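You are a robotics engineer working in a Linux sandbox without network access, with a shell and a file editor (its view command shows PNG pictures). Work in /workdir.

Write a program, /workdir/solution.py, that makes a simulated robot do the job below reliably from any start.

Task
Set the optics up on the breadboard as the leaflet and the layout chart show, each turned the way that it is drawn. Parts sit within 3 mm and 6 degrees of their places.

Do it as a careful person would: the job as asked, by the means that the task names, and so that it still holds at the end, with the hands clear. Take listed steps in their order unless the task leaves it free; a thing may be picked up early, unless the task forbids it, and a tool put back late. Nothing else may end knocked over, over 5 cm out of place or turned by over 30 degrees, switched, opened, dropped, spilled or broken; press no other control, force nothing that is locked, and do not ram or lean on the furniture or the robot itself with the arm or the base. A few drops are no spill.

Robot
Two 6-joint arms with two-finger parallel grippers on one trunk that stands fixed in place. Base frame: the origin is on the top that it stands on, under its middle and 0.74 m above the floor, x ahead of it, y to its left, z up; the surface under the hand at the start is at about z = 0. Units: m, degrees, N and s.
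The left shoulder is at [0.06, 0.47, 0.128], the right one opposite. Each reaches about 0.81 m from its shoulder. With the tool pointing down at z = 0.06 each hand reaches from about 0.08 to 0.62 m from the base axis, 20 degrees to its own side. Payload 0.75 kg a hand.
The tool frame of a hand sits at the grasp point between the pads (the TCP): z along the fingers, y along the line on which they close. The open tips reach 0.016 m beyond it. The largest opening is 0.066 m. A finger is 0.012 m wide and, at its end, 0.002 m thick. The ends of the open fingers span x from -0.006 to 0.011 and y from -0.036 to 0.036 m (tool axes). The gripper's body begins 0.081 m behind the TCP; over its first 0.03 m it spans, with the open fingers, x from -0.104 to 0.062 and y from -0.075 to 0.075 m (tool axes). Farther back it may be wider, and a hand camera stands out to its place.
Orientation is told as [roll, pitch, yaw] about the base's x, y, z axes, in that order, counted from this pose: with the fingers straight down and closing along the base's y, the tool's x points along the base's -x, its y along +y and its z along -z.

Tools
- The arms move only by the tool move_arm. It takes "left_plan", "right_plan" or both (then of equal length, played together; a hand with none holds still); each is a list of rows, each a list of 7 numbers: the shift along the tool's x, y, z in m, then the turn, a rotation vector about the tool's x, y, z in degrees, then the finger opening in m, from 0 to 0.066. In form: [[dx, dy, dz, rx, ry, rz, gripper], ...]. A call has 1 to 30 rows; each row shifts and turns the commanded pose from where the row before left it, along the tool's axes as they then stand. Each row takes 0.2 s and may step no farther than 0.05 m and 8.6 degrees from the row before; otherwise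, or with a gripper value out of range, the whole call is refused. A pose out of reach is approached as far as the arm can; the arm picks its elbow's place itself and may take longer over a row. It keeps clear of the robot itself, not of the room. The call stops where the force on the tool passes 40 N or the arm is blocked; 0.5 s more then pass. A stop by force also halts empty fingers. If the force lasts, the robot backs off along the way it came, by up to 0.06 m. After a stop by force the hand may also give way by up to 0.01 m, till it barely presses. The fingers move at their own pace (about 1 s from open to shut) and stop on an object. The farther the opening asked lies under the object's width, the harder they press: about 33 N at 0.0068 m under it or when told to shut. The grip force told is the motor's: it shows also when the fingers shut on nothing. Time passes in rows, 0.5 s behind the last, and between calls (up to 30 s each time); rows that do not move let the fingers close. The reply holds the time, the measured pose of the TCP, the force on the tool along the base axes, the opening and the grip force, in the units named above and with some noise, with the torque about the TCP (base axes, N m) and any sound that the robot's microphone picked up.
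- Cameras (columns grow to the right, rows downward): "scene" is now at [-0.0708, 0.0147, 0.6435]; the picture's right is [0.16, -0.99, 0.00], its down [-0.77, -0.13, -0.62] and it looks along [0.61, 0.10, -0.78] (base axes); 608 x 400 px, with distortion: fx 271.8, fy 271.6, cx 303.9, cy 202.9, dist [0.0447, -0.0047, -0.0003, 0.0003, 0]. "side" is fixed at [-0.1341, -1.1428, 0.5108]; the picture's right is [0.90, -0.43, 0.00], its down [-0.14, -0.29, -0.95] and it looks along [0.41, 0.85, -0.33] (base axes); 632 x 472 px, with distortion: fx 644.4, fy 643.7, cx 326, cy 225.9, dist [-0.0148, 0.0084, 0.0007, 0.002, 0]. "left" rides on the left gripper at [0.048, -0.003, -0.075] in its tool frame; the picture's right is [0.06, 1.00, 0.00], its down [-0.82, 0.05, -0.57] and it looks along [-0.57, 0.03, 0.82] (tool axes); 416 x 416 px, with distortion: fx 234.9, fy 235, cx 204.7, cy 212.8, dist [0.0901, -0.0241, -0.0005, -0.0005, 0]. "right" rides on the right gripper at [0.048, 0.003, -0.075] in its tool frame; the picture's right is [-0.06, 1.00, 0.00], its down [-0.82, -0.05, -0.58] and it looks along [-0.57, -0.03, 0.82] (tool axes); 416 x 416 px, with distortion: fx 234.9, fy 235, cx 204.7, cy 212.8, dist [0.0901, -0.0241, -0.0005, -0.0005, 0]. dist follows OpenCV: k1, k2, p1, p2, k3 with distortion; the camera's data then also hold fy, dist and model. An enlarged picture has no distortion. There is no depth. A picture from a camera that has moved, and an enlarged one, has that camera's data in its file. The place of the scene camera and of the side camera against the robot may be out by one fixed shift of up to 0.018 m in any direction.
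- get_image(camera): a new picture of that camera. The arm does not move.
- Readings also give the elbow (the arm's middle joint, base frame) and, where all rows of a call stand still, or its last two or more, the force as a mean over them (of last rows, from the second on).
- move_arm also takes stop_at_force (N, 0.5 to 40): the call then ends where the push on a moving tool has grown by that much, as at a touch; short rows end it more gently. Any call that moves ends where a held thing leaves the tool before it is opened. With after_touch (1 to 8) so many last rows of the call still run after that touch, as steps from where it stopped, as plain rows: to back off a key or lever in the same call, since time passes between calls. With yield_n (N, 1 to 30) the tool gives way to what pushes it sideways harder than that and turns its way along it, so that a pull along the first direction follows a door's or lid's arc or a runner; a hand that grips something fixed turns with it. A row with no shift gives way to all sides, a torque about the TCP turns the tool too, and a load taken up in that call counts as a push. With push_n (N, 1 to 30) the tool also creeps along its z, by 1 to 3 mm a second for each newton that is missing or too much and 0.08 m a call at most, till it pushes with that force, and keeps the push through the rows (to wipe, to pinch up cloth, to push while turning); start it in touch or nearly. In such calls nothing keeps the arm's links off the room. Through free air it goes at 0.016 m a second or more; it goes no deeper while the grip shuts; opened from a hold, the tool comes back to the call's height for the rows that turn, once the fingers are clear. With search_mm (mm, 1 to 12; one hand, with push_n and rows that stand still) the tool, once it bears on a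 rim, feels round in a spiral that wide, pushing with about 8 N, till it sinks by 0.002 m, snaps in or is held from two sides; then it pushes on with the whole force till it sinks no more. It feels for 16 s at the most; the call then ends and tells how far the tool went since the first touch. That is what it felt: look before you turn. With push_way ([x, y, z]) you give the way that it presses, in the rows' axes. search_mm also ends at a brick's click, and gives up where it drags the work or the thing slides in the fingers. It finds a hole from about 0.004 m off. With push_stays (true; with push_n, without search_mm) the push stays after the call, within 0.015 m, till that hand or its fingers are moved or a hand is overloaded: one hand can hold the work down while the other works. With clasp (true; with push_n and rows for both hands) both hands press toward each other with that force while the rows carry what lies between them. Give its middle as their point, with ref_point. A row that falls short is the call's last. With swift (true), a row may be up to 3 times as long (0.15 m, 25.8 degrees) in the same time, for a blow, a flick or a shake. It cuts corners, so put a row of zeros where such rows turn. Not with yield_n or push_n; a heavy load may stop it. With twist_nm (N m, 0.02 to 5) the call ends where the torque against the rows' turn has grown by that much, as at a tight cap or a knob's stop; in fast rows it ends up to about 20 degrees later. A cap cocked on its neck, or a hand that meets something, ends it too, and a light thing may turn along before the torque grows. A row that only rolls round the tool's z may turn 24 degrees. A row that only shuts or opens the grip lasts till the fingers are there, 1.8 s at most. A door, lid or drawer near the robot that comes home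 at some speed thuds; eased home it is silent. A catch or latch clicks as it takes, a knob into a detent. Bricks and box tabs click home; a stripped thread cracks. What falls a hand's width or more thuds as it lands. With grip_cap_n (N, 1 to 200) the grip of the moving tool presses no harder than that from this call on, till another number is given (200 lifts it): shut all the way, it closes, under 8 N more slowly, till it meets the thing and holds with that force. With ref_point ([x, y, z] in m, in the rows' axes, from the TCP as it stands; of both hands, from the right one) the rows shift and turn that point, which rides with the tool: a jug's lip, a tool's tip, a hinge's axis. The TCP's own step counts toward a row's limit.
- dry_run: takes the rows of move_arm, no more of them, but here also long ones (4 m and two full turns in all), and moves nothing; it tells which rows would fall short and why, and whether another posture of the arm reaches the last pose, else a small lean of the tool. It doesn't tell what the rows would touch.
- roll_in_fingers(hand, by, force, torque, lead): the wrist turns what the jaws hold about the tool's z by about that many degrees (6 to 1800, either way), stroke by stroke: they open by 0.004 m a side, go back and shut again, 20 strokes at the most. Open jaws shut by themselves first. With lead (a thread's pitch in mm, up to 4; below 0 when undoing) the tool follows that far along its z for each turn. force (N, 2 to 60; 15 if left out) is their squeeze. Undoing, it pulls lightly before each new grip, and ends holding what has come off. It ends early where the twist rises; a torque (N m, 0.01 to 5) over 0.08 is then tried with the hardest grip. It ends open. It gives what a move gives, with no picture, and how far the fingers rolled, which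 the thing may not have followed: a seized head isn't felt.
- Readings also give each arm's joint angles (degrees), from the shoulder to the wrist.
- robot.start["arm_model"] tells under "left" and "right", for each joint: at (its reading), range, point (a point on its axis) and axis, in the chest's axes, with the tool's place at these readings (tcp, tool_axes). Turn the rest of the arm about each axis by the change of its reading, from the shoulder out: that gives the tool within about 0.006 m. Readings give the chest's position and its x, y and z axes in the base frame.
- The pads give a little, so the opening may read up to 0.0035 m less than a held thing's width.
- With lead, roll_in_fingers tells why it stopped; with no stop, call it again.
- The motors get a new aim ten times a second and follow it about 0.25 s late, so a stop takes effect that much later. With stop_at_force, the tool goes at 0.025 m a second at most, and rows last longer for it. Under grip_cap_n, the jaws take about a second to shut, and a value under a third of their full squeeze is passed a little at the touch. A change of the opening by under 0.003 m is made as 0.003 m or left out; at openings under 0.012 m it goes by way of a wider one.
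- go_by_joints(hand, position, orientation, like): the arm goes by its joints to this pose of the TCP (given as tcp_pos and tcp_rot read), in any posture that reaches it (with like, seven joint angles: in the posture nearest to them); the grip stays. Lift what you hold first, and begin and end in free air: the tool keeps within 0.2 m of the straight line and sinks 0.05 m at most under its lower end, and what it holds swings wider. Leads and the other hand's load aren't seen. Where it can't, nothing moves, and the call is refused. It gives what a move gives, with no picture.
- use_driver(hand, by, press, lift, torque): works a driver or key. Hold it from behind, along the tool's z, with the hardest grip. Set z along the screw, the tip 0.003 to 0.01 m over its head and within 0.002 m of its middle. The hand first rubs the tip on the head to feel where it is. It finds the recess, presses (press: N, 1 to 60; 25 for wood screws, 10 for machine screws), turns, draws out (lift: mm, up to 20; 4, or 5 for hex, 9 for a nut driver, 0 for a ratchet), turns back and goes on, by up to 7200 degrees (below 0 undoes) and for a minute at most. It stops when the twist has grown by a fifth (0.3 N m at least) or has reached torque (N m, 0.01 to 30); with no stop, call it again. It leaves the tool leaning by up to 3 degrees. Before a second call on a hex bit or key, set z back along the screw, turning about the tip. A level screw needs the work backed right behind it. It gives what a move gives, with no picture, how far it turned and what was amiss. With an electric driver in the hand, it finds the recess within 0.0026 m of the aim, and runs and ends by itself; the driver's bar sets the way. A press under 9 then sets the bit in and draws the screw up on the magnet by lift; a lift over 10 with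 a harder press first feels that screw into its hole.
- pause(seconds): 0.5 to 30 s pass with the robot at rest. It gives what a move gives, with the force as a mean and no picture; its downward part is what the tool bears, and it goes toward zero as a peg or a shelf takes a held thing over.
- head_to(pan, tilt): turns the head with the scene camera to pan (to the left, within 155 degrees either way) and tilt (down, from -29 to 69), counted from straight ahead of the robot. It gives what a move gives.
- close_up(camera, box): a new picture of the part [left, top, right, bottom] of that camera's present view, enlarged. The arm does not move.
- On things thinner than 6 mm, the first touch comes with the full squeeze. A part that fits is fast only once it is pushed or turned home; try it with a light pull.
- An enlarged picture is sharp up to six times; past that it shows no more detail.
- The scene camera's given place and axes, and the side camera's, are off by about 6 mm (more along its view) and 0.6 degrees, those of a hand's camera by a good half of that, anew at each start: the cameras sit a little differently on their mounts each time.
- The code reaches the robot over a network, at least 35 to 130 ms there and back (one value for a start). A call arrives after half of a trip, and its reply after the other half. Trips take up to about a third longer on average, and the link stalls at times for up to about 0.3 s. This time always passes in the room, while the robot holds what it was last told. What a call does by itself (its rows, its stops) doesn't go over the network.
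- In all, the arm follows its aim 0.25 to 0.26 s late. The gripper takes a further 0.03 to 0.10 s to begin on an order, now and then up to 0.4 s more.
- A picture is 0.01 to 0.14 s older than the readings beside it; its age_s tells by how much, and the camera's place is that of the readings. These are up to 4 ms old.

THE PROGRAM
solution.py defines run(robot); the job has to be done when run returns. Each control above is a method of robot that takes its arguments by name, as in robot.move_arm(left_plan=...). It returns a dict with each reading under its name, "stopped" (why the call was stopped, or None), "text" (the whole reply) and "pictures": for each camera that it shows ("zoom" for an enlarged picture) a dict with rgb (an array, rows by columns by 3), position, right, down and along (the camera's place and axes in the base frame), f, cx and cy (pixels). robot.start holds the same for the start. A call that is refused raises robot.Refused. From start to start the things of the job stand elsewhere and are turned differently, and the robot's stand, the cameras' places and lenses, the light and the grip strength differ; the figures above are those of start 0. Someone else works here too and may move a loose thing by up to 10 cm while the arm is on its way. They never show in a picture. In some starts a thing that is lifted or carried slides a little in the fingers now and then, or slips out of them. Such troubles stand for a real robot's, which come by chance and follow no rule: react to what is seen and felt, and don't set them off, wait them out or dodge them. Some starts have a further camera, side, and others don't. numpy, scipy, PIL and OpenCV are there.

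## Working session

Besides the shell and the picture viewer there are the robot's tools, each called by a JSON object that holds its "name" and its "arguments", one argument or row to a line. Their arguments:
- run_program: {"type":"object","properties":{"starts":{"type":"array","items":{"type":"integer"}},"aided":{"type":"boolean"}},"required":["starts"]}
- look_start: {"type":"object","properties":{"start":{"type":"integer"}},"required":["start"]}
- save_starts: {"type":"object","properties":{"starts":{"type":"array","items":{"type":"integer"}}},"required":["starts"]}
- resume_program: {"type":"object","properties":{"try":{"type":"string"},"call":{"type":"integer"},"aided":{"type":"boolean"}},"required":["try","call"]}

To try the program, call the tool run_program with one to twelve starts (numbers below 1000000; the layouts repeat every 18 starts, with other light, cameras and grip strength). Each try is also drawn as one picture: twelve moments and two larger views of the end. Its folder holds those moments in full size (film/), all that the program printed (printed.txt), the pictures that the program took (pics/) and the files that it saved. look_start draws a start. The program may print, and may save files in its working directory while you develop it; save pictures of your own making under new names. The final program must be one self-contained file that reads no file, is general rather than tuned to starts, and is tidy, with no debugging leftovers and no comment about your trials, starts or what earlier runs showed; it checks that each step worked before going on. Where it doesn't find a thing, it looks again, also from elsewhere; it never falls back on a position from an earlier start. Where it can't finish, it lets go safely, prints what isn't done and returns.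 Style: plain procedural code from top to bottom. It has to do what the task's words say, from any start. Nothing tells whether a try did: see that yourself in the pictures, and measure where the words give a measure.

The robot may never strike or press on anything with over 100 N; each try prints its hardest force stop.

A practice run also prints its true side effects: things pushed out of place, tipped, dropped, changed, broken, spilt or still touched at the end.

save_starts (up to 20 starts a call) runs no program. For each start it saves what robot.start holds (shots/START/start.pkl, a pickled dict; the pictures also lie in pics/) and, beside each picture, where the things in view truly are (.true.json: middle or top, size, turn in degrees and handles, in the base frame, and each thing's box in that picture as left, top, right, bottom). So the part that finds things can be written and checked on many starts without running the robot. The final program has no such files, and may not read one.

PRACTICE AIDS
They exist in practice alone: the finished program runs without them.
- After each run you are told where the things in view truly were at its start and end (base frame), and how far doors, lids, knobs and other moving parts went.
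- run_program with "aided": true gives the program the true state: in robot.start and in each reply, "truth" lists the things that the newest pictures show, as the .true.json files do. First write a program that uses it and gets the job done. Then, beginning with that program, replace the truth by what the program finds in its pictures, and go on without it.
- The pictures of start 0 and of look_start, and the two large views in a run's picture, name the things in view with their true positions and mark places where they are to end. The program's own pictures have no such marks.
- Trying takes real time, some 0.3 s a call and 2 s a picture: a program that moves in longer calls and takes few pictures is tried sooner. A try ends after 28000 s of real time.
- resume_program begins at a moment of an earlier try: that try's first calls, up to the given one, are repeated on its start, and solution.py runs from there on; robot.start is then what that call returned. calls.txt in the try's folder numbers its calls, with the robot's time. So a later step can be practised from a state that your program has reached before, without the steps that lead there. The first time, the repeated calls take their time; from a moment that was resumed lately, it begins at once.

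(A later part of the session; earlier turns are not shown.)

View /workdir/runs/033_start209/film.png

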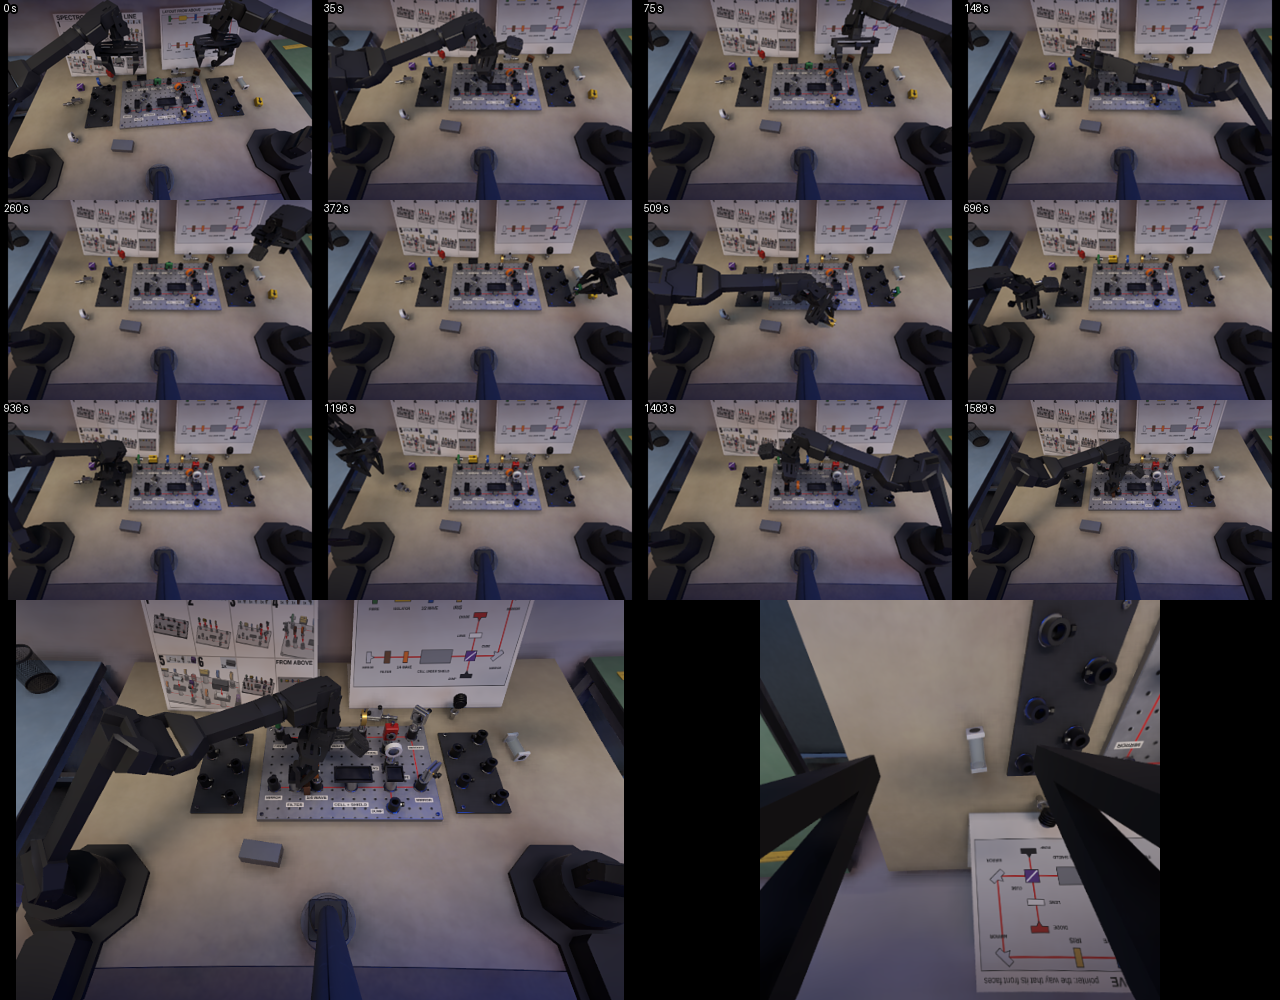

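```bash
cd /workdir; ls; wc -l src/*.py; ls runs | tail -20; cat lab/l.sh
```

```text
dev
lab
mont.py
pics
runs
shots
solution.py
src
start0
   107 src/a_geo.py
   145 src/b_shapes.py
   234 src/c_models.py
   353 src/d_arm.py
   221 src/e_vision.py
   193 src/f_calibrate.py
   402 src/g_find.py
   129 src/h_survey.py
   310 src/i_plan.py
   368 src/j_act.py
  2462 total
031_start108
031_start109
031_start110
031_start114
031_start116
031_start124
032_start201
032_start202
032_start203
032_start205
032_start207
032_start208
032_start209
032_start210
033_start12
033_start13
033_start15
033_start16
033_start208
033_start209
#!/bin/bash
# brief log
for d in $(ls -d /workdir/runs/$1 2>/dev/null || ls -d /workdir/runs/$1*); do echo "== $d"; grep "MOVE\|placed\|PRINT\|TEXT\|change\|lost\|REFUSED" $d/log.txt -h | grep -v "None stops so far" | sed 's/the commanded pose is now.*//; s/out of reach, approached as far as the arm can//' | tr -s ' ' | awk '/MOVE/{if(l)print l; l=$0; sub(/ from.* to /," to ",l); next} /placed/{sub(/.*placed/,"");print l" =>"$0; l=""; next} {if(l)print l; l=""; print}' | sed 's/MOVE //; s/cost //; s/ up1.00//; s/tilt //' | cut -c1-150; done
```

```bash
cd /workdir; cat src/j_act.py
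```

```text
from i_plan import *


# ------------------------------------------------------------------------------------- picking and placing

def look_again(rig, arm, part):
    """Finds a resting part in the picture of the hand that hovers near it, or gives it up as lost."""
    others = known_things(rig, part)
    view = hand_view(rig, arm, middle_of(part), 0.06)
    seen = refine(rig, part, view, others, 0.003)
    seen = orient(rig, polish(rig, seen, view, others, 12 if seen['share'] < 0.6 else 0), [view], others)
    spot = middle_of(part)[None, :2]
    lose(part, part['T'])
    if seen['share'] < 0.45:
        fits = search(rig, view, [part['kind']], spot, 0.03, True)
        seen = by_score([seen, *[thing for thing in fits if stands_free(thing, others)]])[0]
    TRACE('look', view, seen, others)
    if not convincing(seen):
        raise Mishap(f"the {part['kind']} is not where it was")
    regain(part, seen['T'])
    return view


def held_pose(arm):
    return tool_now(arm) @ arm['grip']


def fit_held(rig, arm, views, slide, doubt):
    """Fits the held part, beginning with this slide from its last grip; doubt is in millimetres and degrees."""
    grip = shift(*FINGERTIP) @ nudge(np.array(slide, float)) @ shift(*-FINGERTIP) @ arm['grip']
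    from_tips = np.kron(np.eye(2), grip[:3, :3])
    from_tips[:3, 3:] = np.cross(np.eye(3), FINGERTIP - grip[:3, 3]).T @ grip[:3, :3]
    stiffness = from_tips.T @ np.diag(4 / (doubt * np.r_[[MM] * 3, np.radians([1] * 3)]) ** 2) @ from_tips
    T = views[0]['tool'] @ grip
    reaches = np.geomspace(0.002 * pixels_per_metre(views[0], carry(views[0]['tool'], FINGERTIP)), 1.7, 9)
    thing = fit(dict(arm['held'], T=T), views, [], reaches, (T, stiffness))
    verdicts = [judge(rig, thing, view, []) for view in views]
    moved = inverse(views[0]['tool']) @ thing['T'] @ inverse(arm['grip'])
    return dict(verdicts[0], score=sum(verdict['score'] for verdict in verdicts),
                slide=gap(shift(*FINGERTIP), moved @ shift(*FINGERTIP)))


def measure_grip(rig, arm, views):
    """Finds how the part sits between the fingers: as before, unless the pictures clearly show that it has slid."""
    check_held(rig, arm)
    loose, roll = np.array([3, 1, 3, 4, 8, 4]), arm['grip'][:3, 0]
    steady = fit_held(rig, arm, views, [0] * 6, np.full(6, 0.4))
    turns = lattice(spread(0.09, 0.09), spread(0.18, 0.09)) if len(views) > 1 else np.zeros((1, 2))
    slid = by_score(fit_held(rig, arm, views, [0, 0, 0, *(a * roll + (0, b, 0))], loose) for a, b in turns)[0]
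    if slid['share'] < 0.8 * arm['clearest']:
        slides = lattice(spread(0.008, 0.004), (0,), (-0.001, 0.004, 0.009), (0,), spread(0.36, 0.18), (0,))
        slid = by_score([slid, *[fit_held(rig, arm, views, slide, loose) for slide in slides]])[0]
        slid = by_score([slid, fit_held(rig, arm, views, slid['slide'], loose)])[0]
    seen = slid if slid['score'] > steady['score'] + 5 else steady
    TRACE('grip', views, seen, [], gap(arm['grip'], inverse(views[0]['tool']) @ seen['T']), gap(seen['T'], slid['T']), round(slid['score'] - steady['score']))
    if seen['share'] > 0.35:
        arm.update(grip=inverse(views[0]['tool']) @ seen['T'], clearest=max(seen['share'], 0.55))


def bench_drift(rig, view, point, hidden_by):
    """The small shift by which the bench near a point shows elsewhere than the arm's calibration expects."""
    about = np.eye(6)
    about[:3, 3:] = np.cross(np.eye(3), point).T
    stiffness = about.T @ np.diag(4 / np.r_[0.002, 0.002, 0.001, np.radians([0.2] * 3)] ** 2) @ about
    reaches = np.geomspace(0.003 * pixels_per_metre(view, point), 2, 6)
    bench = fit(body('bench', np.eye(4)), [view], hidden_by, reaches, (np.eye(4), stiffness))
    drift = carry(bench['T'], point) - point
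    TRACE('bench', view, bench, hidden_by, np.r_[drift, 0, 0, 0])
    return shift(*drift * (bench['share'] > 0.2))


def check_held(rig, arm):
    """Gives the held part up as lost if the fingers are empty or have only caught another piece of it where it fell."""
    part, low = arm['held'], arm_room(rig, arm, arm['q'][None])[1][0] < 0.05
    if arm['width'] < (arm['pinch'] - 0.004 if low else 0.004):
        lose(part, held_pose(arm))
        arm.update(held=None, opening=arm['pinch'])
        if low:
            let_go(rig, arm, part, arm['pinch'])
        raise Mishap(f"the {part['kind']} has slipped out of the fingers")


def guarded(arm, tool, opening, width):
    """The opening or, where the robot would hold the hand back from its body, one nearer to the part's width."""
    return min(opening, max(width + 0.008, opening + 2 * guard_room(joints_for(arm, tool), opening)))


def safe_opening(rig, arm, part, tool, width):
    """The opening that leaves the most room, to the part on the inside and to all else on the outside."""
    margins = np.array([0.011, 0.009, 0.007, 0.0055, 0.004, 0.003])
    openings = np.minimum(width + 2 * margins, WIDEST)
    room = hand_room(np.repeat([tool], len(margins), axis=0), openings, np.zeros((2, 3)), surroundings(rig, part))
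    return guarded(arm, tool, openings[np.exp(-np.c_[room + 0.0015, margins] / 0.002).sum(1).argmin()], width)


def let_go(rig, arm, part, width):
    """Eases the arm, opens the fingers and draws them back."""
    here = tool_now(arm)
    send(rig, arm, [aim_for(arm['q'], arm['q'])])
    arm['held'] = None
    set_fingers(rig, arm, safe_opening(rig, arm, part, here, width))
    glide(rig, arm, here @ shift(z=-STAND_BACK))


def widen(rig, arm):
    """Opens the fingers fully, to clear the camera's view, if there is room for that."""
    if clearances(hand_points(tool_now(arm)[None], WIDEST), BALLS[:, 3], surroundings(rig)).min() > 0.004:
        set_fingers(rig, arm, guarded(arm, tool_now(arm), WIDEST, arm['width']))


def approach(rig, arm, part, grasp, width):
    """Brings the open fingers round the part, with a look at it before each stretch. Returns the tool's target."""
    expected, hover = part['T'], part['T'] @ grasp @ shift(z=-STAND_BACK)
    if guarded(arm, hover, WIDEST, width) != arm['opening']:
        set_fingers(rig, arm, guarded(arm, hover, WIDEST, width))
    travel(rig, arm, joints_for(arm, hover), part['T'] @ grasp)
    for back, sideways, upward in ((0.03, 0.0025, 0.005), (0, 0.0013, 0.002)):
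        look_again(rig, arm, part)
        if mismatch(part['kind'], expected, part['T']) > 0.007:
            raise Mishap(f"the {part['kind']} has moved")
        target = part['T'] @ grasp @ shift(z=-back)
        if back:
            set_fingers(rig, arm, safe_opening(rig, arm, part, part['T'] @ grasp, width))
        arm['attempt'] = part['T'] @ grasp
        glide(rig, arm, target)
        TRACE('glide', gap(target, tool_now(arm)))
        settle(rig, arm, FINGERTIP, carry(target, FINGERTIP), sideways, upward)
    TRACE('settled', gap(target, tool_now(arm)))
    if length(carry(target, FINGERTIP) - carry(tool_now(arm), FINGERTIP)) > 0.0045:
        raise Mishap(f"the fingers did not get to the {part['kind']}")
    return target


def pick(rig, move):
    part, arm = move['part'], move['arm']
    park(rig, other_arm(rig, arm['hand']))
    target = approach(rig, arm, part, move['grasp'], move['width'])
    set_fingers(rig, arm, 0)
    TRACE('shut', round(arm['width'] - move['width'], 4))
    if not -0.005 < arm['width'] - move['width'] < 0.003:
        let_go(rig, arm, part, max(arm['width'], move['width']))
        raise Mishap(f"the fingers missed the {part['kind']}")
    here = tool_now(arm)
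    off_centre = carry(inverse(here), carry(target, FINGERTIP))[1]
    arm.update(held=part, grip=shift(y=-off_centre) @ inverse(here) @ part['T'], goal=move['goal'],
               pinch=arm['width'], clearest=0.55, setbacks=0)
    for step in way_out(part['kind'], part['T'], surroundings(rig, part)):
        glide(rig, arm, shift(*step) @ here)
    measure_grip(rig, arm, [hand_view(rig, arm, carry(held_pose(arm), part['model']['centre']), 0.055)])
    arm['attempt'] = None


def sight_seat(rig, arm, T, depth):
    """Measures where exactly the seat is, from over it, and the grip, with the hand camera and the scene camera."""
    part, mouth = dict(arm['held'], T=held_pose(arm)), T[:3, 3] + (0, 0, depth)
    view = hand_view(rig, arm, (middle_of(part) + mouth) / 2, 0.07)
    drift = bench_drift(rig, view, mouth, [part, *known_parts(rig, arm['held'])]) if depth else np.eye(4)
    afar = scene_view(rig, middle_of(part), 0.06)
    screens = [*view['screens'], body('palm', view['tool']), *known_things(rig, arm['held'])]
    TRACE('afar', afar, mouth, screens, part)
    measure_grip(rig, arm, [view, dict(afar, T=drift @ afar['T'], screens=screens)])
    return drift @ T


def sink(rig, arm, mouth, beyond, slack):
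    """Lowers the held part's foot by the shoulder, and steers it by the wrist, till it is so far below the mouth."""
    pushed = 0.0
    for _ in range(16):
        height = held_pose(arm)[2, 3] - mouth[2]
        turns, aside, radius = fine_turns(arm, arm['grip'][:3, 3], mouth)
        TRACE('sink', round(height * 1e3, 1), round(aside * 1e3, 1), np.degrees(turns[1:]).round(2).tolist(), round(pushed * 1e3))
        if height < -beyond or pushed > 0.016:
            break
        on_course = aside < slack + 0.2 * max(height, 0)
        step = max(0.0035, height - 0.003) * (on_course and pushed < 0.009)
        pushed += (height < 0.002) * max(step, 0.0015)
        trim(rig, arm, step / radius, 0.7 * turns[1:] * (aside > slack / 2))
    return height < -beyond


def seat_part(rig, arm, T, depth):
    """Takes the held part from over its seat into it. Tells whether it got there."""
    seat = sight_seat(rig, arm, T, depth)
    rim = 0.005 if arm['held']['kind'] == 'shield' and depth else depth
    for height in sorted({depth + 0.009, rim + 0.009}, reverse=True):
        glide(rig, arm, shift(z=height) @ seat @ inverse(arm['grip']))
        TRACE('glide', gap(shift(z=height) @ seat, held_pose(arm)))
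    if not depth:
        sink(rig, arm, seat[:3, 3], -0.0015, 0.004)
        return True
    seat = sight_seat(rig, arm, T, depth)
    if not sink(rig, arm, seat[:3, 3] + (0, 0, rim), 0.003, 0.001):
        return False
    if held_pose(arm)[2, 3] - seat[2, 3] > 0.004:
        glide(rig, arm, shift(z=-0.001) @ seat @ inverse(arm['grip']), 0.008)
        TRACE('down', gap(seat, held_pose(arm)))
    for _ in range(3):
        if held_pose(arm)[2, 3] - seat[2, 3] > 0.002:
            trim(rig, arm, np.radians(0.4), (0, 0))
    return held_pose(arm)[2, 3] - seat[2, 3] < 0.0035


def measure_seated(rig, arm, part, seat, view):
    """Measures a part against the bench, in the hand's view of it and in the scene camera's."""
    back, others = inverse(bench_drift(rig, view, middle_of(part), known_parts(rig))), known_things(rig, part)
    park(rig, arm)
    views = [dict(view, T=back @ view['T']), scene_view(rig, middle_of(part), 0.06)]
    seated, seen = [judge_resting(rig, fit(dict(part, T=T), views, others, (4, 3, 2, 2, 1.5), near(T, 0.003, 2, 3)),
                                  views, others) for T in (seat, back @ part['T'])]
    part['T'] = (seen if seen['score'] > seated['score'] + 5 else seated)['T']


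def place(rig, arm, T):
    part = arm['held']
    depth = seat_depth(part['kind'], T)
    tool = T @ inverse(arm['grip'])
    travel(rig, arm, joints_for(arm, shift(z=depth + LIFT) @ tool), tool)
    arm['attempt'] = tool
    for _ in range(3):
        if seat_part(rig, arm, T, depth):
            break
        glide(rig, arm, shift(z=depth + 0.025 + T[2, 3] - held_pose(arm)[2, 3]) @ tool_now(arm))
    else:
        raise Mishap(f"the {part['kind']} does not go in")
    part.update(T=T, mark=None)
    let_go(rig, arm, part, arm['width'] + 0.001)
    widen(rig, arm)
    view = look_again(rig, arm, part)
    arm['attempt'] = None
    TRACE('handsaw', gap(T, part['T']))
    if depth:
        measure_seated(rig, arm, part, T, view)
    TRACE('placed', gap(T, part['T']))


def leave_anywhere(rig, arm):
    """Sets the held part down just as it hangs, on a roomy spot of the table."""
    part, tool = arm['held'], tool_now(arm)
    spots = lattice(spread(0.24, 0.02), spread(0.6, 0.02))
    tools = shift(*(spots - tool[:2, 3]).T, -arm_room(rig, arm, arm['q'][None])[1][0]) @ tool
    over, down = [joints_for(arm, shift(z=height) @ tools) for height in (0.025, 0)]
    room = arm_room(rig, arm, over)[0] - 0.01 * length(spots)
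    best = np.where(reachable(over) & reachable(down), room, -1).argmax()
    travel(rig, arm, over[best])
    glide(rig, arm, tools[best])
    lose(part, held_pose(arm))
    let_go(rig, arm, part, arm['width'] + 0.001)


def set_down(rig, arm):
    """Sets the part in the hand down at its goal, or on the way there, or anywhere if neither can be done."""
    check_held(rig, arm)
    move = plan(rig, arm['held'], arm['goal'], arm)
    if move['cost'] == np.inf or arm['setbacks'] > 3:
        leave_anywhere(rig, arm)
    else:
        TRACE('carry', move)
        place(rig, arm, move['T'])


def push_clear(rig, part):
    """Pushes a part that cannot be pinched where it lies into the open, and finds it again."""
    arm, tool, step = plan_push(rig, part)
    TRACE('push', part['kind'], arm['hand'], step * 1e3)
    park(rig, other_arm(rig, arm['hand']))
    set_fingers(rig, arm, 0)
    travel(rig, arm, joints_for(arm, tool @ shift(z=-STAND_BACK)))
    lose(part, shift(*step) @ part['T'])
    for back in (0.02, 0):
        glide(rig, arm, tool @ shift(z=-back))
        settle(rig, arm, FINGERTIP, carry(tool @ shift(z=-back), FINGERTIP), 0.002, 0.003)
    glide(rig, arm, shift(*step) @ tool, 0.005)
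    glide(rig, arm, shift(*step - 0.004 * unit(step)) @ tool)
    glide(rig, arm, tool_now(arm) @ shift(z=-STAND_BACK))
    park(rig, arm)
    examine(rig, body(part['kind'], part['last'], score=0))


# ------------------------------------------------------------------------------------------------- the job

def get_bearings(rig):
    """Finds the board and the fixtures, and learns where the hands truly are."""
    fold_arms(rig)
    find_board(rig)
    view = table_map(rig)
    rig['white']['scene'] = white_level([view])
    find_easels(rig, view)
    for hand, arm in rig['arms'].items():
        rig['white'][hand] = white_level(calibrate(rig, arm))
        park(rig, arm)
    error = np.mean([arm['base'][:2, 3] - arm['given base'][:2, 3] for arm in rig['arms'].values()], axis=0)
    for thing in rig['fixtures']:
        if thing['kind'] in ('mast', 'arm base'):
            thing['T'] = shift(*error) @ thing['T']
    rig['parts'] = [body(goal['kind'], None, mark=None) for goal in GOALS]
    survey(rig, view)


def empty_hands(rig):
    for arm in rig['arms'].values():
        if arm['held']:
            arm['setbacks'] += 1
            note(rig, rig['robot'].pause(seconds=1))
            set_down(rig, arm)


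def advance(rig, goal):
    """Takes stock of the table and makes one move toward the goal, if that is still open."""
    if not rig['parts']:
        get_bearings(rig)
    SNAP(rig)
    if any(kind not in rig['unfound'] or (goal and kind == goal['kind']) for kind in lost_kinds(rig)):
        survey(rig, table_map(rig))
    review(rig)
    if goal and goal is next_goal(rig):
        move = next_move(rig, goal)
        if move['cost'] == np.inf or move['blocker']:
            push_clear(rig, move['part'])
        else:
            TRACE('move', move)
            pick(rig, move)
            set_down(rig, move['arm'])


def next_goal(rig):
    """The first open goal of the leaflet; within a step, one that gives trouble waits for the others."""
    return min(open_goals(rig), key=lambda goal: (goal['step'], rig['tries'][goal['name']] // 5), default=None)


def attempt(rig, action, *arguments):
    """Carries out an action and tells whether it worked. A hand pose that went wrong is shunned from then on."""
    try:
        action(rig, *arguments)
        return True
    except (Mishap, rig['robot'].Refused, ValueError, IndexError, cv2.error) as trouble:
        TRACE('trouble', trouble)
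        print(f'Setback: {trouble}.')
        for arm in rig['arms'].values():
            if arm['attempt'] is not None:
                arm.update(failures=[*arm['failures'], arm['attempt']], attempt=None)
        return False


def withdraw(rig):
    """Sets aside whatever is still in a hand, and takes both hands clear."""
    for arm in rig['arms'].values():
        arm['goal'] = None
    empty_hands(rig)
    park_both(rig)


def run(robot):
    rig = new_rig(robot)
    work(rig)


def work(rig):
    checked = False
    while True:
        goal = next_goal(rig)
        name = goal['name'] if goal else 'last check'
        if (checked and not goal) or rig['tries'][name] >= 15:
            break
        rig['tries'][name] += 1
        checked = attempt(rig, empty_hands) and attempt(rig, advance, goal) and not goal
    any(attempt(rig, withdraw) for _ in range(6))
    left = [goal['name'] for goal in open_goals(rig)]
    print('Not done: ' + '; '.join(left) + '.' if left else 'All parts are set up as the chart shows.')
```

```bash
cd /workdir; cat src/i_plan.py
```

```text
from h_survey import *


# ------------------------------------------------------------------------------------------------- planning

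STAND_BACK, LIFT = 0.055, 0.035


def head_pinches(kind):
    X, Y, Z = np.eye(3)
    slanted = [(degrees, spin('x', np.radians(degrees)) @ Y) for degrees in (0, 22, -22, 45, -45)]
    if kind in RINGS:
        return [((x, 0, 62), line, 37.1, abs(x) / 12 + abs(degrees) / 90)
                for x in (0, 3, -3) for degrees, line in slanted] + [((0, y, 62), X, 11.8, 2) for y in (-15, 15)]
    if kind == 'beam dump':
        return [((-1, 0, 62), line, 30.8, abs(degrees) / 90) for degrees, line in slanted] + [
            ((0.5, 0, 62), X, 32.7, 0.7)]
    if kind == 'fibre collimator':
        return [((0, 0, z), Y, 34, 0) for z in (62, 68)] + [((0, y, 74), X, 12, 0.8) for y in (-12, 12)]
    if kind == 'photodiode':
        return [((x, 0, z), Y, 30, (x != -2) / 5) for x in (-2, -6, 2) for z in (62, 70)] + [
            ((-2, y, 77), X, 20, 0.6) for y in (-9, 0, 9)]
    return [((-10, 0, z), Y, 38, abs(z - 66) / 30) for z in (56, 64, 72)] + [
        pinch for side in (1, -1) for pinch in (((-6.35, -side * 14, 62 + side * 13), X, 16.5, 0.7),
                                                ((-11.5, side * 12, 62 + side * 12), X, 27.5, 1.2),
                                                ((-10, side * 14, 62), Z, 40, 0.5))]


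def pinches(kind):
    """Where a part may be pinched: the middle between the pads, the line of closing, the width, and a cost."""
    if kind in POSTED:
        lines = spin('z', np.radians(np.arange(0, 180, 15)))[..., 0]
        return (head_pinches(kind) + [((0, 0, 34), line, 12.4, 1) for line in lines[::2]]
                + [((0, 0, 11), line, 12.4, 3) for line in lines])
    if kind == 'vapour cell':
        lines = spin('x', np.radians(np.arange(0, 180, 30)))[..., 1]
        return [((x, 0, 14), line, 24.9, abs(x) / 15 + abs(line[1] * line[2])) for x in (0, 18, -18) for line in lines]
    size = {'isolator': (46, 26, 26), 'splitter cube': (30, 30, 30), 'filter': (16, 36, 36),
            'shield': (82.8, 40.6, 32.6)}[kind]
    costs, axes = {'isolator': (1, 0, 0), 'filter': (0.6, 0, 0)}.get(kind, (0, 0, 0)), np.eye(3)
    return [((0, 0, size[2] / 2) + share * size[j] * axes[j], axes[i], size[i], costs[i] + (j == 0) / 9 + extra)
            for share, extra in ((0.22, 0), (-0.22, 0), (0.4, 1.5), (-0.4, 1.5))
            for i in range(3) for j in range(3) if j != i and size[i] < 55]


@lru_cache(None)
def grasps_of(kind):
    """Poses of the tool in a part's frame, each with the width between the pads and a cost."""
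    around, flip, depth = lattice(np.arange(0, 360, 15), (0, 180), (3, 7)).T
    ways = turn('x', 90) @ turn('y', around) @ turn('z', flip) @ shift(z=depth * MM) @ shift(*-FINGERTIP)
    middle, line, width, cost = [np.array(column, float) for column in zip(*pinches(kind))]
    tools = stack((shift(*middle.T * MM) @ heading(line))[:, None] @ ways)
    widths, costs = np.repeat(width * MM, len(ways)), np.add.outer(cost, (depth < 5) * 0.15).ravel()
    part = [body(kind, np.eye(4))]
    shut = clearances(hand_points(tools, widths), BALLS[:, 3], part)[:, 0] > -0.0012
    coming = np.min([clearances(hand_points(tools @ shift(z=-back), widths + 0.008), BALLS[:, 3], part)[:, 0]
                     for back in (0, 0.008, 0.016, 0.024, 0.035)], axis=0) > 0.002
    tools, widths, costs = tools[shut & coming], widths[shut & coming], costs[shut & coming]
    if kind in POSTED:
        foot = circle('z', (0, 0, 4), 14, 8) * MM
        costs += [0.6 * shadowed(model_of(kind), foot, eye).all() for eye in carry(tools, HAND_CAMERA)]
    return tools, widths, costs


def seat_depth(kind, T):
    """How deep a part at T sits in a holder or a tray, or over the cell."""
    seats = [seat_pose(kind, x, y, 0) for x, y, *_ in HOLDERS] if kind in POSTED else [
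        goal['T'] for goal in GOALS if goal['kind'] == kind]
    if T[2, 2] < 0.98 or length(np.array(seats)[:, :3, 3] - T[:3, 3]).min() > 0.009:
        return 0.0
    return MM * (COLLAR if kind in POSTED else 28 if kind == 'shield' else 5)


def way_out(kind, T, things):
    """Shifts that take a part off its place: straight up, or first sideways from under something."""
    depth = seat_depth(kind, T)
    if depth or (kind in POSTED and upright(T)):
        return np.array([[0, 0, (depth + LIFT) / 2], [0, 0, depth + LIFT]])
    reach, angle, rise = lattice((0.008, 0.016, 0.026, 0.04), np.radians(np.arange(0, 360, 20)), (0.003, 0.012)).T
    first = np.r_[[[0, 0, 0.012]], np.c_[reach * np.cos(angle), reach * np.sin(angle), rise]]
    last = first * (1, 1, 0) + (0, 0, LIFT + 0.025)
    shares = np.linspace(0.2, 1, 5)[:, None, None]
    shifts = np.r_[shares * first, first + shares * (last - first)]
    points = carry(T, outline_of(kind)) + shifts.reshape(-1, 1, 3)
    room = clearances(points, 0, things).min(1).reshape(len(shifts), -1)
    bases = [thing['T'][:2, 3] for thing in things if thing['kind'] == 'arm base']
    from_base = cdist((carry(T, model_of(kind)['centre']) + last)[:, :2], bases).min(1).clip(None, 0.19)
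    best = ((0.002 - room).clip(0).sum(0) + 0.15 * length(first[:, :2]) - 0.14 * from_base).argmin()
    return np.array([first[best], last[best]])


def hand_room(tools, opening, way, things):
    """For each pose of the tool: the gap that the hand leaves to each thing as it comes and as it lifts the part."""
    room = clearances(hand_points(tools, opening), BALLS[:, 3], things)
    moved = [(tools @ shift(z=-back), back) for back in (0.01, 0.025, STAND_BACK)]
    moved += [(shift(*step) @ tools, length(step)) for step in (way[0] / 2, way[0], way.mean(0), way[1])]
    for poses, away in moved:
        room = np.minimum(room, clearances(hand_points(poses, opening), BALLS[:, 3], things) - 0.06 * away)
    return room


def holder_rests(rig, part, goal):
    """Poses in the free holders, other than those that wait for a part of this kind in a later step."""
    taken = [other['T'][:2, 3] for other in known_parts(rig, part) if seat_depth(other['kind'], other['T'])]
    taken += [other['T'][:2, 3] for other in GOALS if other['kind'] == part['kind'] and other is not goal]
    return np.concatenate([seat_pose(part['kind'], x, y, np.arange(0, 360, 20)) for x, y, *_ in HOLDERS
                           if all(length(place - (x * MM, y * MM)) > 0.01 for place in taken)])


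def flat_rests(rig, part, ways):
    """Poses with these ways up at the roomiest level spots across the table."""
    spots = lattice(spread(0.24, 0.01), spread(0.5, 0.01))
    compact = part['kind'] in ('isolator', 'splitter cube', 'filter')
    rim = np.r_[circle('z', 0, 0.045 if compact else 0.09, 8), [[0, 0, 0]]]
    level = plate_height(spots[:, None] + rim[:, :2])
    points = np.c_[spots, level.max(1) + 0.04][:, None] + rim
    room = clearances(points, 0, surroundings(rig, part))[:, :-1].min(1) * (np.ptp(level, axis=1) == 0)
    room -= 0.05 * np.abs(spots[:, 0] + 0.05)
    zones = np.digitize(spots[:, 1], (-0.25, -0.05, 0.05, 0.25)) * 2 + (spots[:, 0] > -0.14)
    best = [np.where(zones == zone, room, -1).argmax() for zone in np.unique(zones)]
    places = np.array([[*spots[i], level[i, 0]] for i in best if room[i] > 0.008]).reshape(-1, 3)
    return stack(shift(*places.T)[:, None] @ rested(part['kind'], ways, np.arange(0, 360, 30)))


def reach_costs(rig, poses, tools):
    """What it costs each arm to hold a part at each pose with each grasp, judged by tilt and by the joints' limits."""
    steep = -poses[:, 2, :3] @ tools[:, :3, 2].T
    i, j = np.nonzero(steep > 0.48)
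    costs = np.full((len(poses), len(HANDS), len(tools)), np.inf, 'f4')
    for side, arm in enumerate(rig['arms'].values()):
        q = joints_for(arm, poses[i] @ tools[j])
        spare = np.minimum(q - LOWEST, HIGHEST - q).min(1)
        tilt = 1.5 * (1 - steep[i, j]) + 6 * (0.7 - steep[i, j]).clip(0)
        costs[i, side, j] = np.where(spare > 0.03, (1 - spare / 0.3).clip(0) ** 2 + shakiness(q) + tilt, np.inf)
    return costs


def crowding(rig, part, T, tools, widths, costs):
    """Adds to the costs of one pose what its surroundings mean for each grasp; tells which part would have to go."""
    things, kind = surroundings(rig, part), part['kind']
    j = np.flatnonzero(np.isfinite(costs).any(0))
    way, at = way_out(kind, T, things), T @ tools[j]
    room = hand_room(at, widths[j] + 0.008, way, things)
    if T is not part['T']:
        own = clearances(carry(shift(z=np.array([0, 0.02, 0.04, 0.06])) @ T, outline_of(kind)), 0, things).min(0)
        beneath = [thing['kind'] == 'bench' or (thing['kind'], kind) == ('vapour cell', 'shield') for thing in things]
        room = np.minimum(room, np.where(beneath + [True], FAR, own))
    toll = np.array([np.inf if 'mark' not in thing else 30 if installed(thing) else 6 for thing in things] + [np.inf])
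    care = np.array([0.012 if thing['kind'] in POSTED and upright(thing['T']) else 0.007 for thing in things] + [0.005])
    extra = np.where(room < 0.0012, toll, 2.5 * (1 - room / care).clip(0) ** 2).sum(1)
    for side, arm in enumerate(rig['arms'].values()):
        q = joints_for(arm, np.array([at, at @ shift(z=-STAND_BACK), shift(*way[1]) @ at]))
        guard = guard_room(q, widths[j] + 0.008).min(0)
        shunned = sum(2.5 * np.exp(-length(gap(tool, at) / np.repeat((0.02, 0.5), 3)) ** 2) for tool in arm['failures'])
        strain = 2 * (1 - guard / 0.02).clip(0) ** 2 + 1.5 * shakiness(q).max(0)
        costs[side, j] += np.where(reachable(q).all(0) & (guard > -0.012), extra + shunned + strain, np.inf)
    return {grasp: things[least] for grasp, least, gaps in zip(j, room.argmin(1), room)
            if gaps[least] < 0.0012 and least < len(things)}


def cheapest_chain(costs, tolls, ends, first):
    """The cheapest chain of (hold, pose) from the first holds to one of the ends, and its cost."""
    to_go = np.where(ends, tolls, np.inf)
    for _ in range(4):
        holding = (costs + to_go[:, None]).min(0)
        to_go = np.where(ends, tolls, tolls + (costs + holding).min(1))
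    chain, total = [], (first + holding).min()
    while np.isfinite(total) and not (chain and ends[chain[-1][1]]):
        hold = ((costs[chain[-1][1]] if chain else first) + holding).argmin()
        chain.append((hold, (costs[:, hold] + to_go).argmin()))
    return chain, total


def stations_of(chain):
    """Each (hold, pose) at which a chain picks the part up or sets it down."""
    return [(hold, i) for (hold, after), (_, before) in zip(chain, [(None, 0), *chain]) for i in (before, after)]


def may_pinch(rig, arm, tool, width):
    """Whether the robot would go through the poses of a pinch, with a margin toward the arm's base."""
    inward = unit((arm['base'][:3, 3] - tool[:3, 3]) * (1, 1, 0))
    tools = [tool @ shift(z=-STAND_BACK), shift(*0.003 * inward - (0, 0, 0.004)) @ tool, shift(z=LIFT) @ tool]
    return robot_agrees(rig, arm, np.array(tools), width + 0.008)


def plan(rig, part, goal, holder=None):
    """The next move that takes a part toward its goal or, without a goal, to a place out of the way.

    A move names the arm, its grasp and where it sets the part down, and a part that has to go first, if any.
    The holder is the arm that has the part already, if one has.
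    """
    kind, arms, (tools, widths, grasp_costs) = part['kind'], [*rig['arms'].values()], grasps_of(part['kind'])
    if holder:
        tools, widths = np.r_[[inverse(holder['grip'])], tools], np.r_[holder['width'], widths]
        grasp_costs = np.r_[0, grasp_costs]
    ways, jammed = resting_ways(kind), bool(holder) and holder['setbacks'] > 1
    targets = twins(kind, goal['T']) if goal else np.zeros((0, 4, 4))
    rests = holder_rests(rig, part, goal) if kind in POSTED else flat_rests(rig, part, ways[:1])
    others = flat_rests(rig, part, ways[(ways[:, 2] > -0.5 - (kind not in POSTED)) & ((ways[:, 2] < 1) | jammed)])
    poses = np.r_[[part['T']], targets, rests, others]
    group = np.repeat([0, 1, 2, 3], [1, len(targets), len(rests), len(others)])
    aside = (np.abs(poses[:, :2, 3]) > (0.18, 0.24)).any(1) & (cdist(poses[:, :2, 3], rig['busy']).min(1) > 0.16)
    ends, tolls = group == 1 if goal else aside & (group == 2), np.array([np.inf, 2, 2, 3])[group]
    costs = np.full((len(poses), len(arms), len(tools)), np.inf, 'f4')
    flat, blockers = costs.reshape(len(poses), -1), {0: {}}
    if holder:
        costs[0, [*HANDS].index(holder['hand']), 0] = 0
    else:
        costs[0] = reach_costs(rig, poses[:1], tools)[0] + grasp_costs / 2
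        blockers[0] = crowding(rig, part, part['T'], tools, widths, costs[0])
    for widest, enough in ((1, 4.5), (2, 9), (3, 0)):
        costs[group == widest] = reach_costs(rig, poses[group == widest], tools) + grasp_costs / 2
        costs[group == widest, :, 0] += 12 * (jammed and widest <= 1 + (kind in POSTED))
        while True:
            chain, total = cheapest_chain(flat, tolls, ends, flat[0])
            stations = [(*divmod(hold, len(tools)), i) for hold, i in stations_of(chain)][bool(holder):]
            unchecked = {i for _, _, i in stations} - set(blockers)
            for i in unchecked:
                blockers[i] = crowding(rig, part, poses[i], tools, widths, costs[i])
            refused = [(i, side, j) for side, j, i in stations
                       if not unchecked and not may_pinch(rig, arms[side], poses[i] @ tools[j], widths[j])]
            for entry in refused:
                costs[entry] = np.inf
            if not unchecked and not refused:
                break
        if total < enough:
            break
    if not chain:
        return dict(cost=np.inf, part=part, blocker=None)
    side, j = divmod(chain[0][0], len(tools))
    blocker = next((blockers[i][k] for _, k, i in stations if k in blockers[i]), None)
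    return dict(cost=total, part=part, goal=goal, arm=arms[side], grasp=tools[j], width=widths[j],
                T=poses[chain[0][1]], blocker=blocker, moves=len(chain))


def pick_cost(rig, part):
    """What the easiest grasp of a part costs where it lies."""
    tools, widths, grasp_costs = grasps_of(part['kind'])
    costs = reach_costs(rig, part['T'][None], tools)[0] + grasp_costs / 2
    crowding(rig, part, part['T'], tools, widths, costs)
    return costs.min()


def next_move(rig, goal):
    """The best move toward the goal or, if another part is in the way or would get shut in, a move for that one."""
    parts = [part for part in known_parts(rig) if part['kind'] == goal['kind'] and not installed(part)]
    if not parts:
        raise Mishap(f"no {goal['kind']} is in sight")
    move = min((plan(rig, part, goal) for part in parts), key=lambda move: move['cost'])
    rig['busy'] = [goal['T'][:2, 3], middle_of(move['part'])[:2]]
    later = dict(rig, parts=[*rig['parts'], body(goal['kind'], goal['T'], mark=None)])
    for part in known_parts(rig, move['part']):
        close = length(middle_of(part) - goal['T'][:3, 3]) < 0.13 and not installed(part)
        if close and not move['blocker'] and pick_cost(later, part) > pick_cost(rig, part) + 1.5:
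            move['blocker'] = part
    for _ in range(3):
        if move['blocker']:
            rig['busy'].append(middle_of(move['blocker'])[:2])
            move = plan(rig, move['blocker'], None)
    return move


def push_ways(rig, part):
    """Level shifts for which a part has room and that leave it easier to pinch or more in the open, the best first."""
    reach, angle = lattice((0.02, 0.035, 0.055), np.radians(np.arange(0, 360, 20))).T
    shifts, things = np.c_[reach * np.cos(angle), reach * np.sin(angle), 0 * reach], surroundings(rig, part)
    points = carry(shift(z=0.002) @ part['T'], outline_of(part['kind']))
    room = np.min([clearances(points + share * shifts[:, None], 0, things).min(1) for share in (0.25, 0.5, 0.75, 1)], 0)
    shifts = np.r_[[[0, 0, 0]], shifts[room > min(0, clearances(points[None], 0, things).min()) - 0.003]]
    rest = dict(rig, parts=known_parts(rig, part))
    costs = [min(30, pick_cost(rest, dict(part, T=shift(*step) @ part['T']))) for step in shifts]
    headroom = clearances((middle_of(part) + shifts + (0, 0, 0.05))[:, None], 0, things)[:, :-1].min(1)
    costs = costs + 30 * length(shifts) - 100 * headroom
    return shifts[np.argsort(costs)[:(costs < costs[0]).sum()]]


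def tools_behind(part, way):
    """Poses of the shut fingers, at all slants, just behind a part that is to be pushed this way."""
    ways, backs = directions(80), np.arange(0.006, 0.056, 0.002)
    slants = stack(heading(-ways[ways[:, 2] > 0.55])[:, None] @ turn('z', np.arange(0, 360, 30))) @ shift(*-FINGERTIP)
    targets = np.outer((0.036, 0.058), (0, 0, 1)) if part['kind'] in POSTED else part['model']['centre'][None]
    found = []
    for target in carry(part['T'], targets) - (0, 0, 0.002):
        left = slants
        for back in backs:
            tools = shift(*target - back * way) @ left
            coming = np.array([tools @ shift(z=-away) for away in (0, 0.012, 0.03, STAND_BACK)])
            clear = clearances(hand_points(stack(coming), 0), BALLS[:, 3], [part])[:, 0].reshape(4, -1).min(0) > 0.003
            found.append(tools[clear])
            left = left[~clear]
            if len(left) < len(slants) / 2:
                break
    return np.concatenate(found)


def plan_push(rig, part):
    """An arm, a pose of its shut fingers behind the part, and a shift with which they push it to a better place."""
    for step in push_ways(rig, part):
        tools, step = tools_behind(part, unit(step)), step + 0.004 * unit(step)
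        room = np.min([hand_room(shift(*share * step) @ tools, 0, np.zeros((2, 3)), surroundings(rig, part)).min(1)
                       for share in (0, 0.25, 0.5, 0.75, 1)], 0)
        for i in np.argsort(-room)[:(room > 0.002).sum()]:
            ends = np.array([tools[i], shift(*step) @ tools[i]])
            for arm in rig['arms'].values():
                stations = np.r_[ends[:1] @ shift(z=-STAND_BACK), ends, ends[1:] @ shift(z=-STAND_BACK)]
                q = joints_for(arm, stations)
                if reachable(q).all() and guard_room(q, 0).min() > -0.006 and robot_agrees(rig, arm, stations, 0):
                    return arm, tools[i], step
    lose(part, part['T'])
    raise Mishap(f"there is no way to move the {part['kind']}")
```

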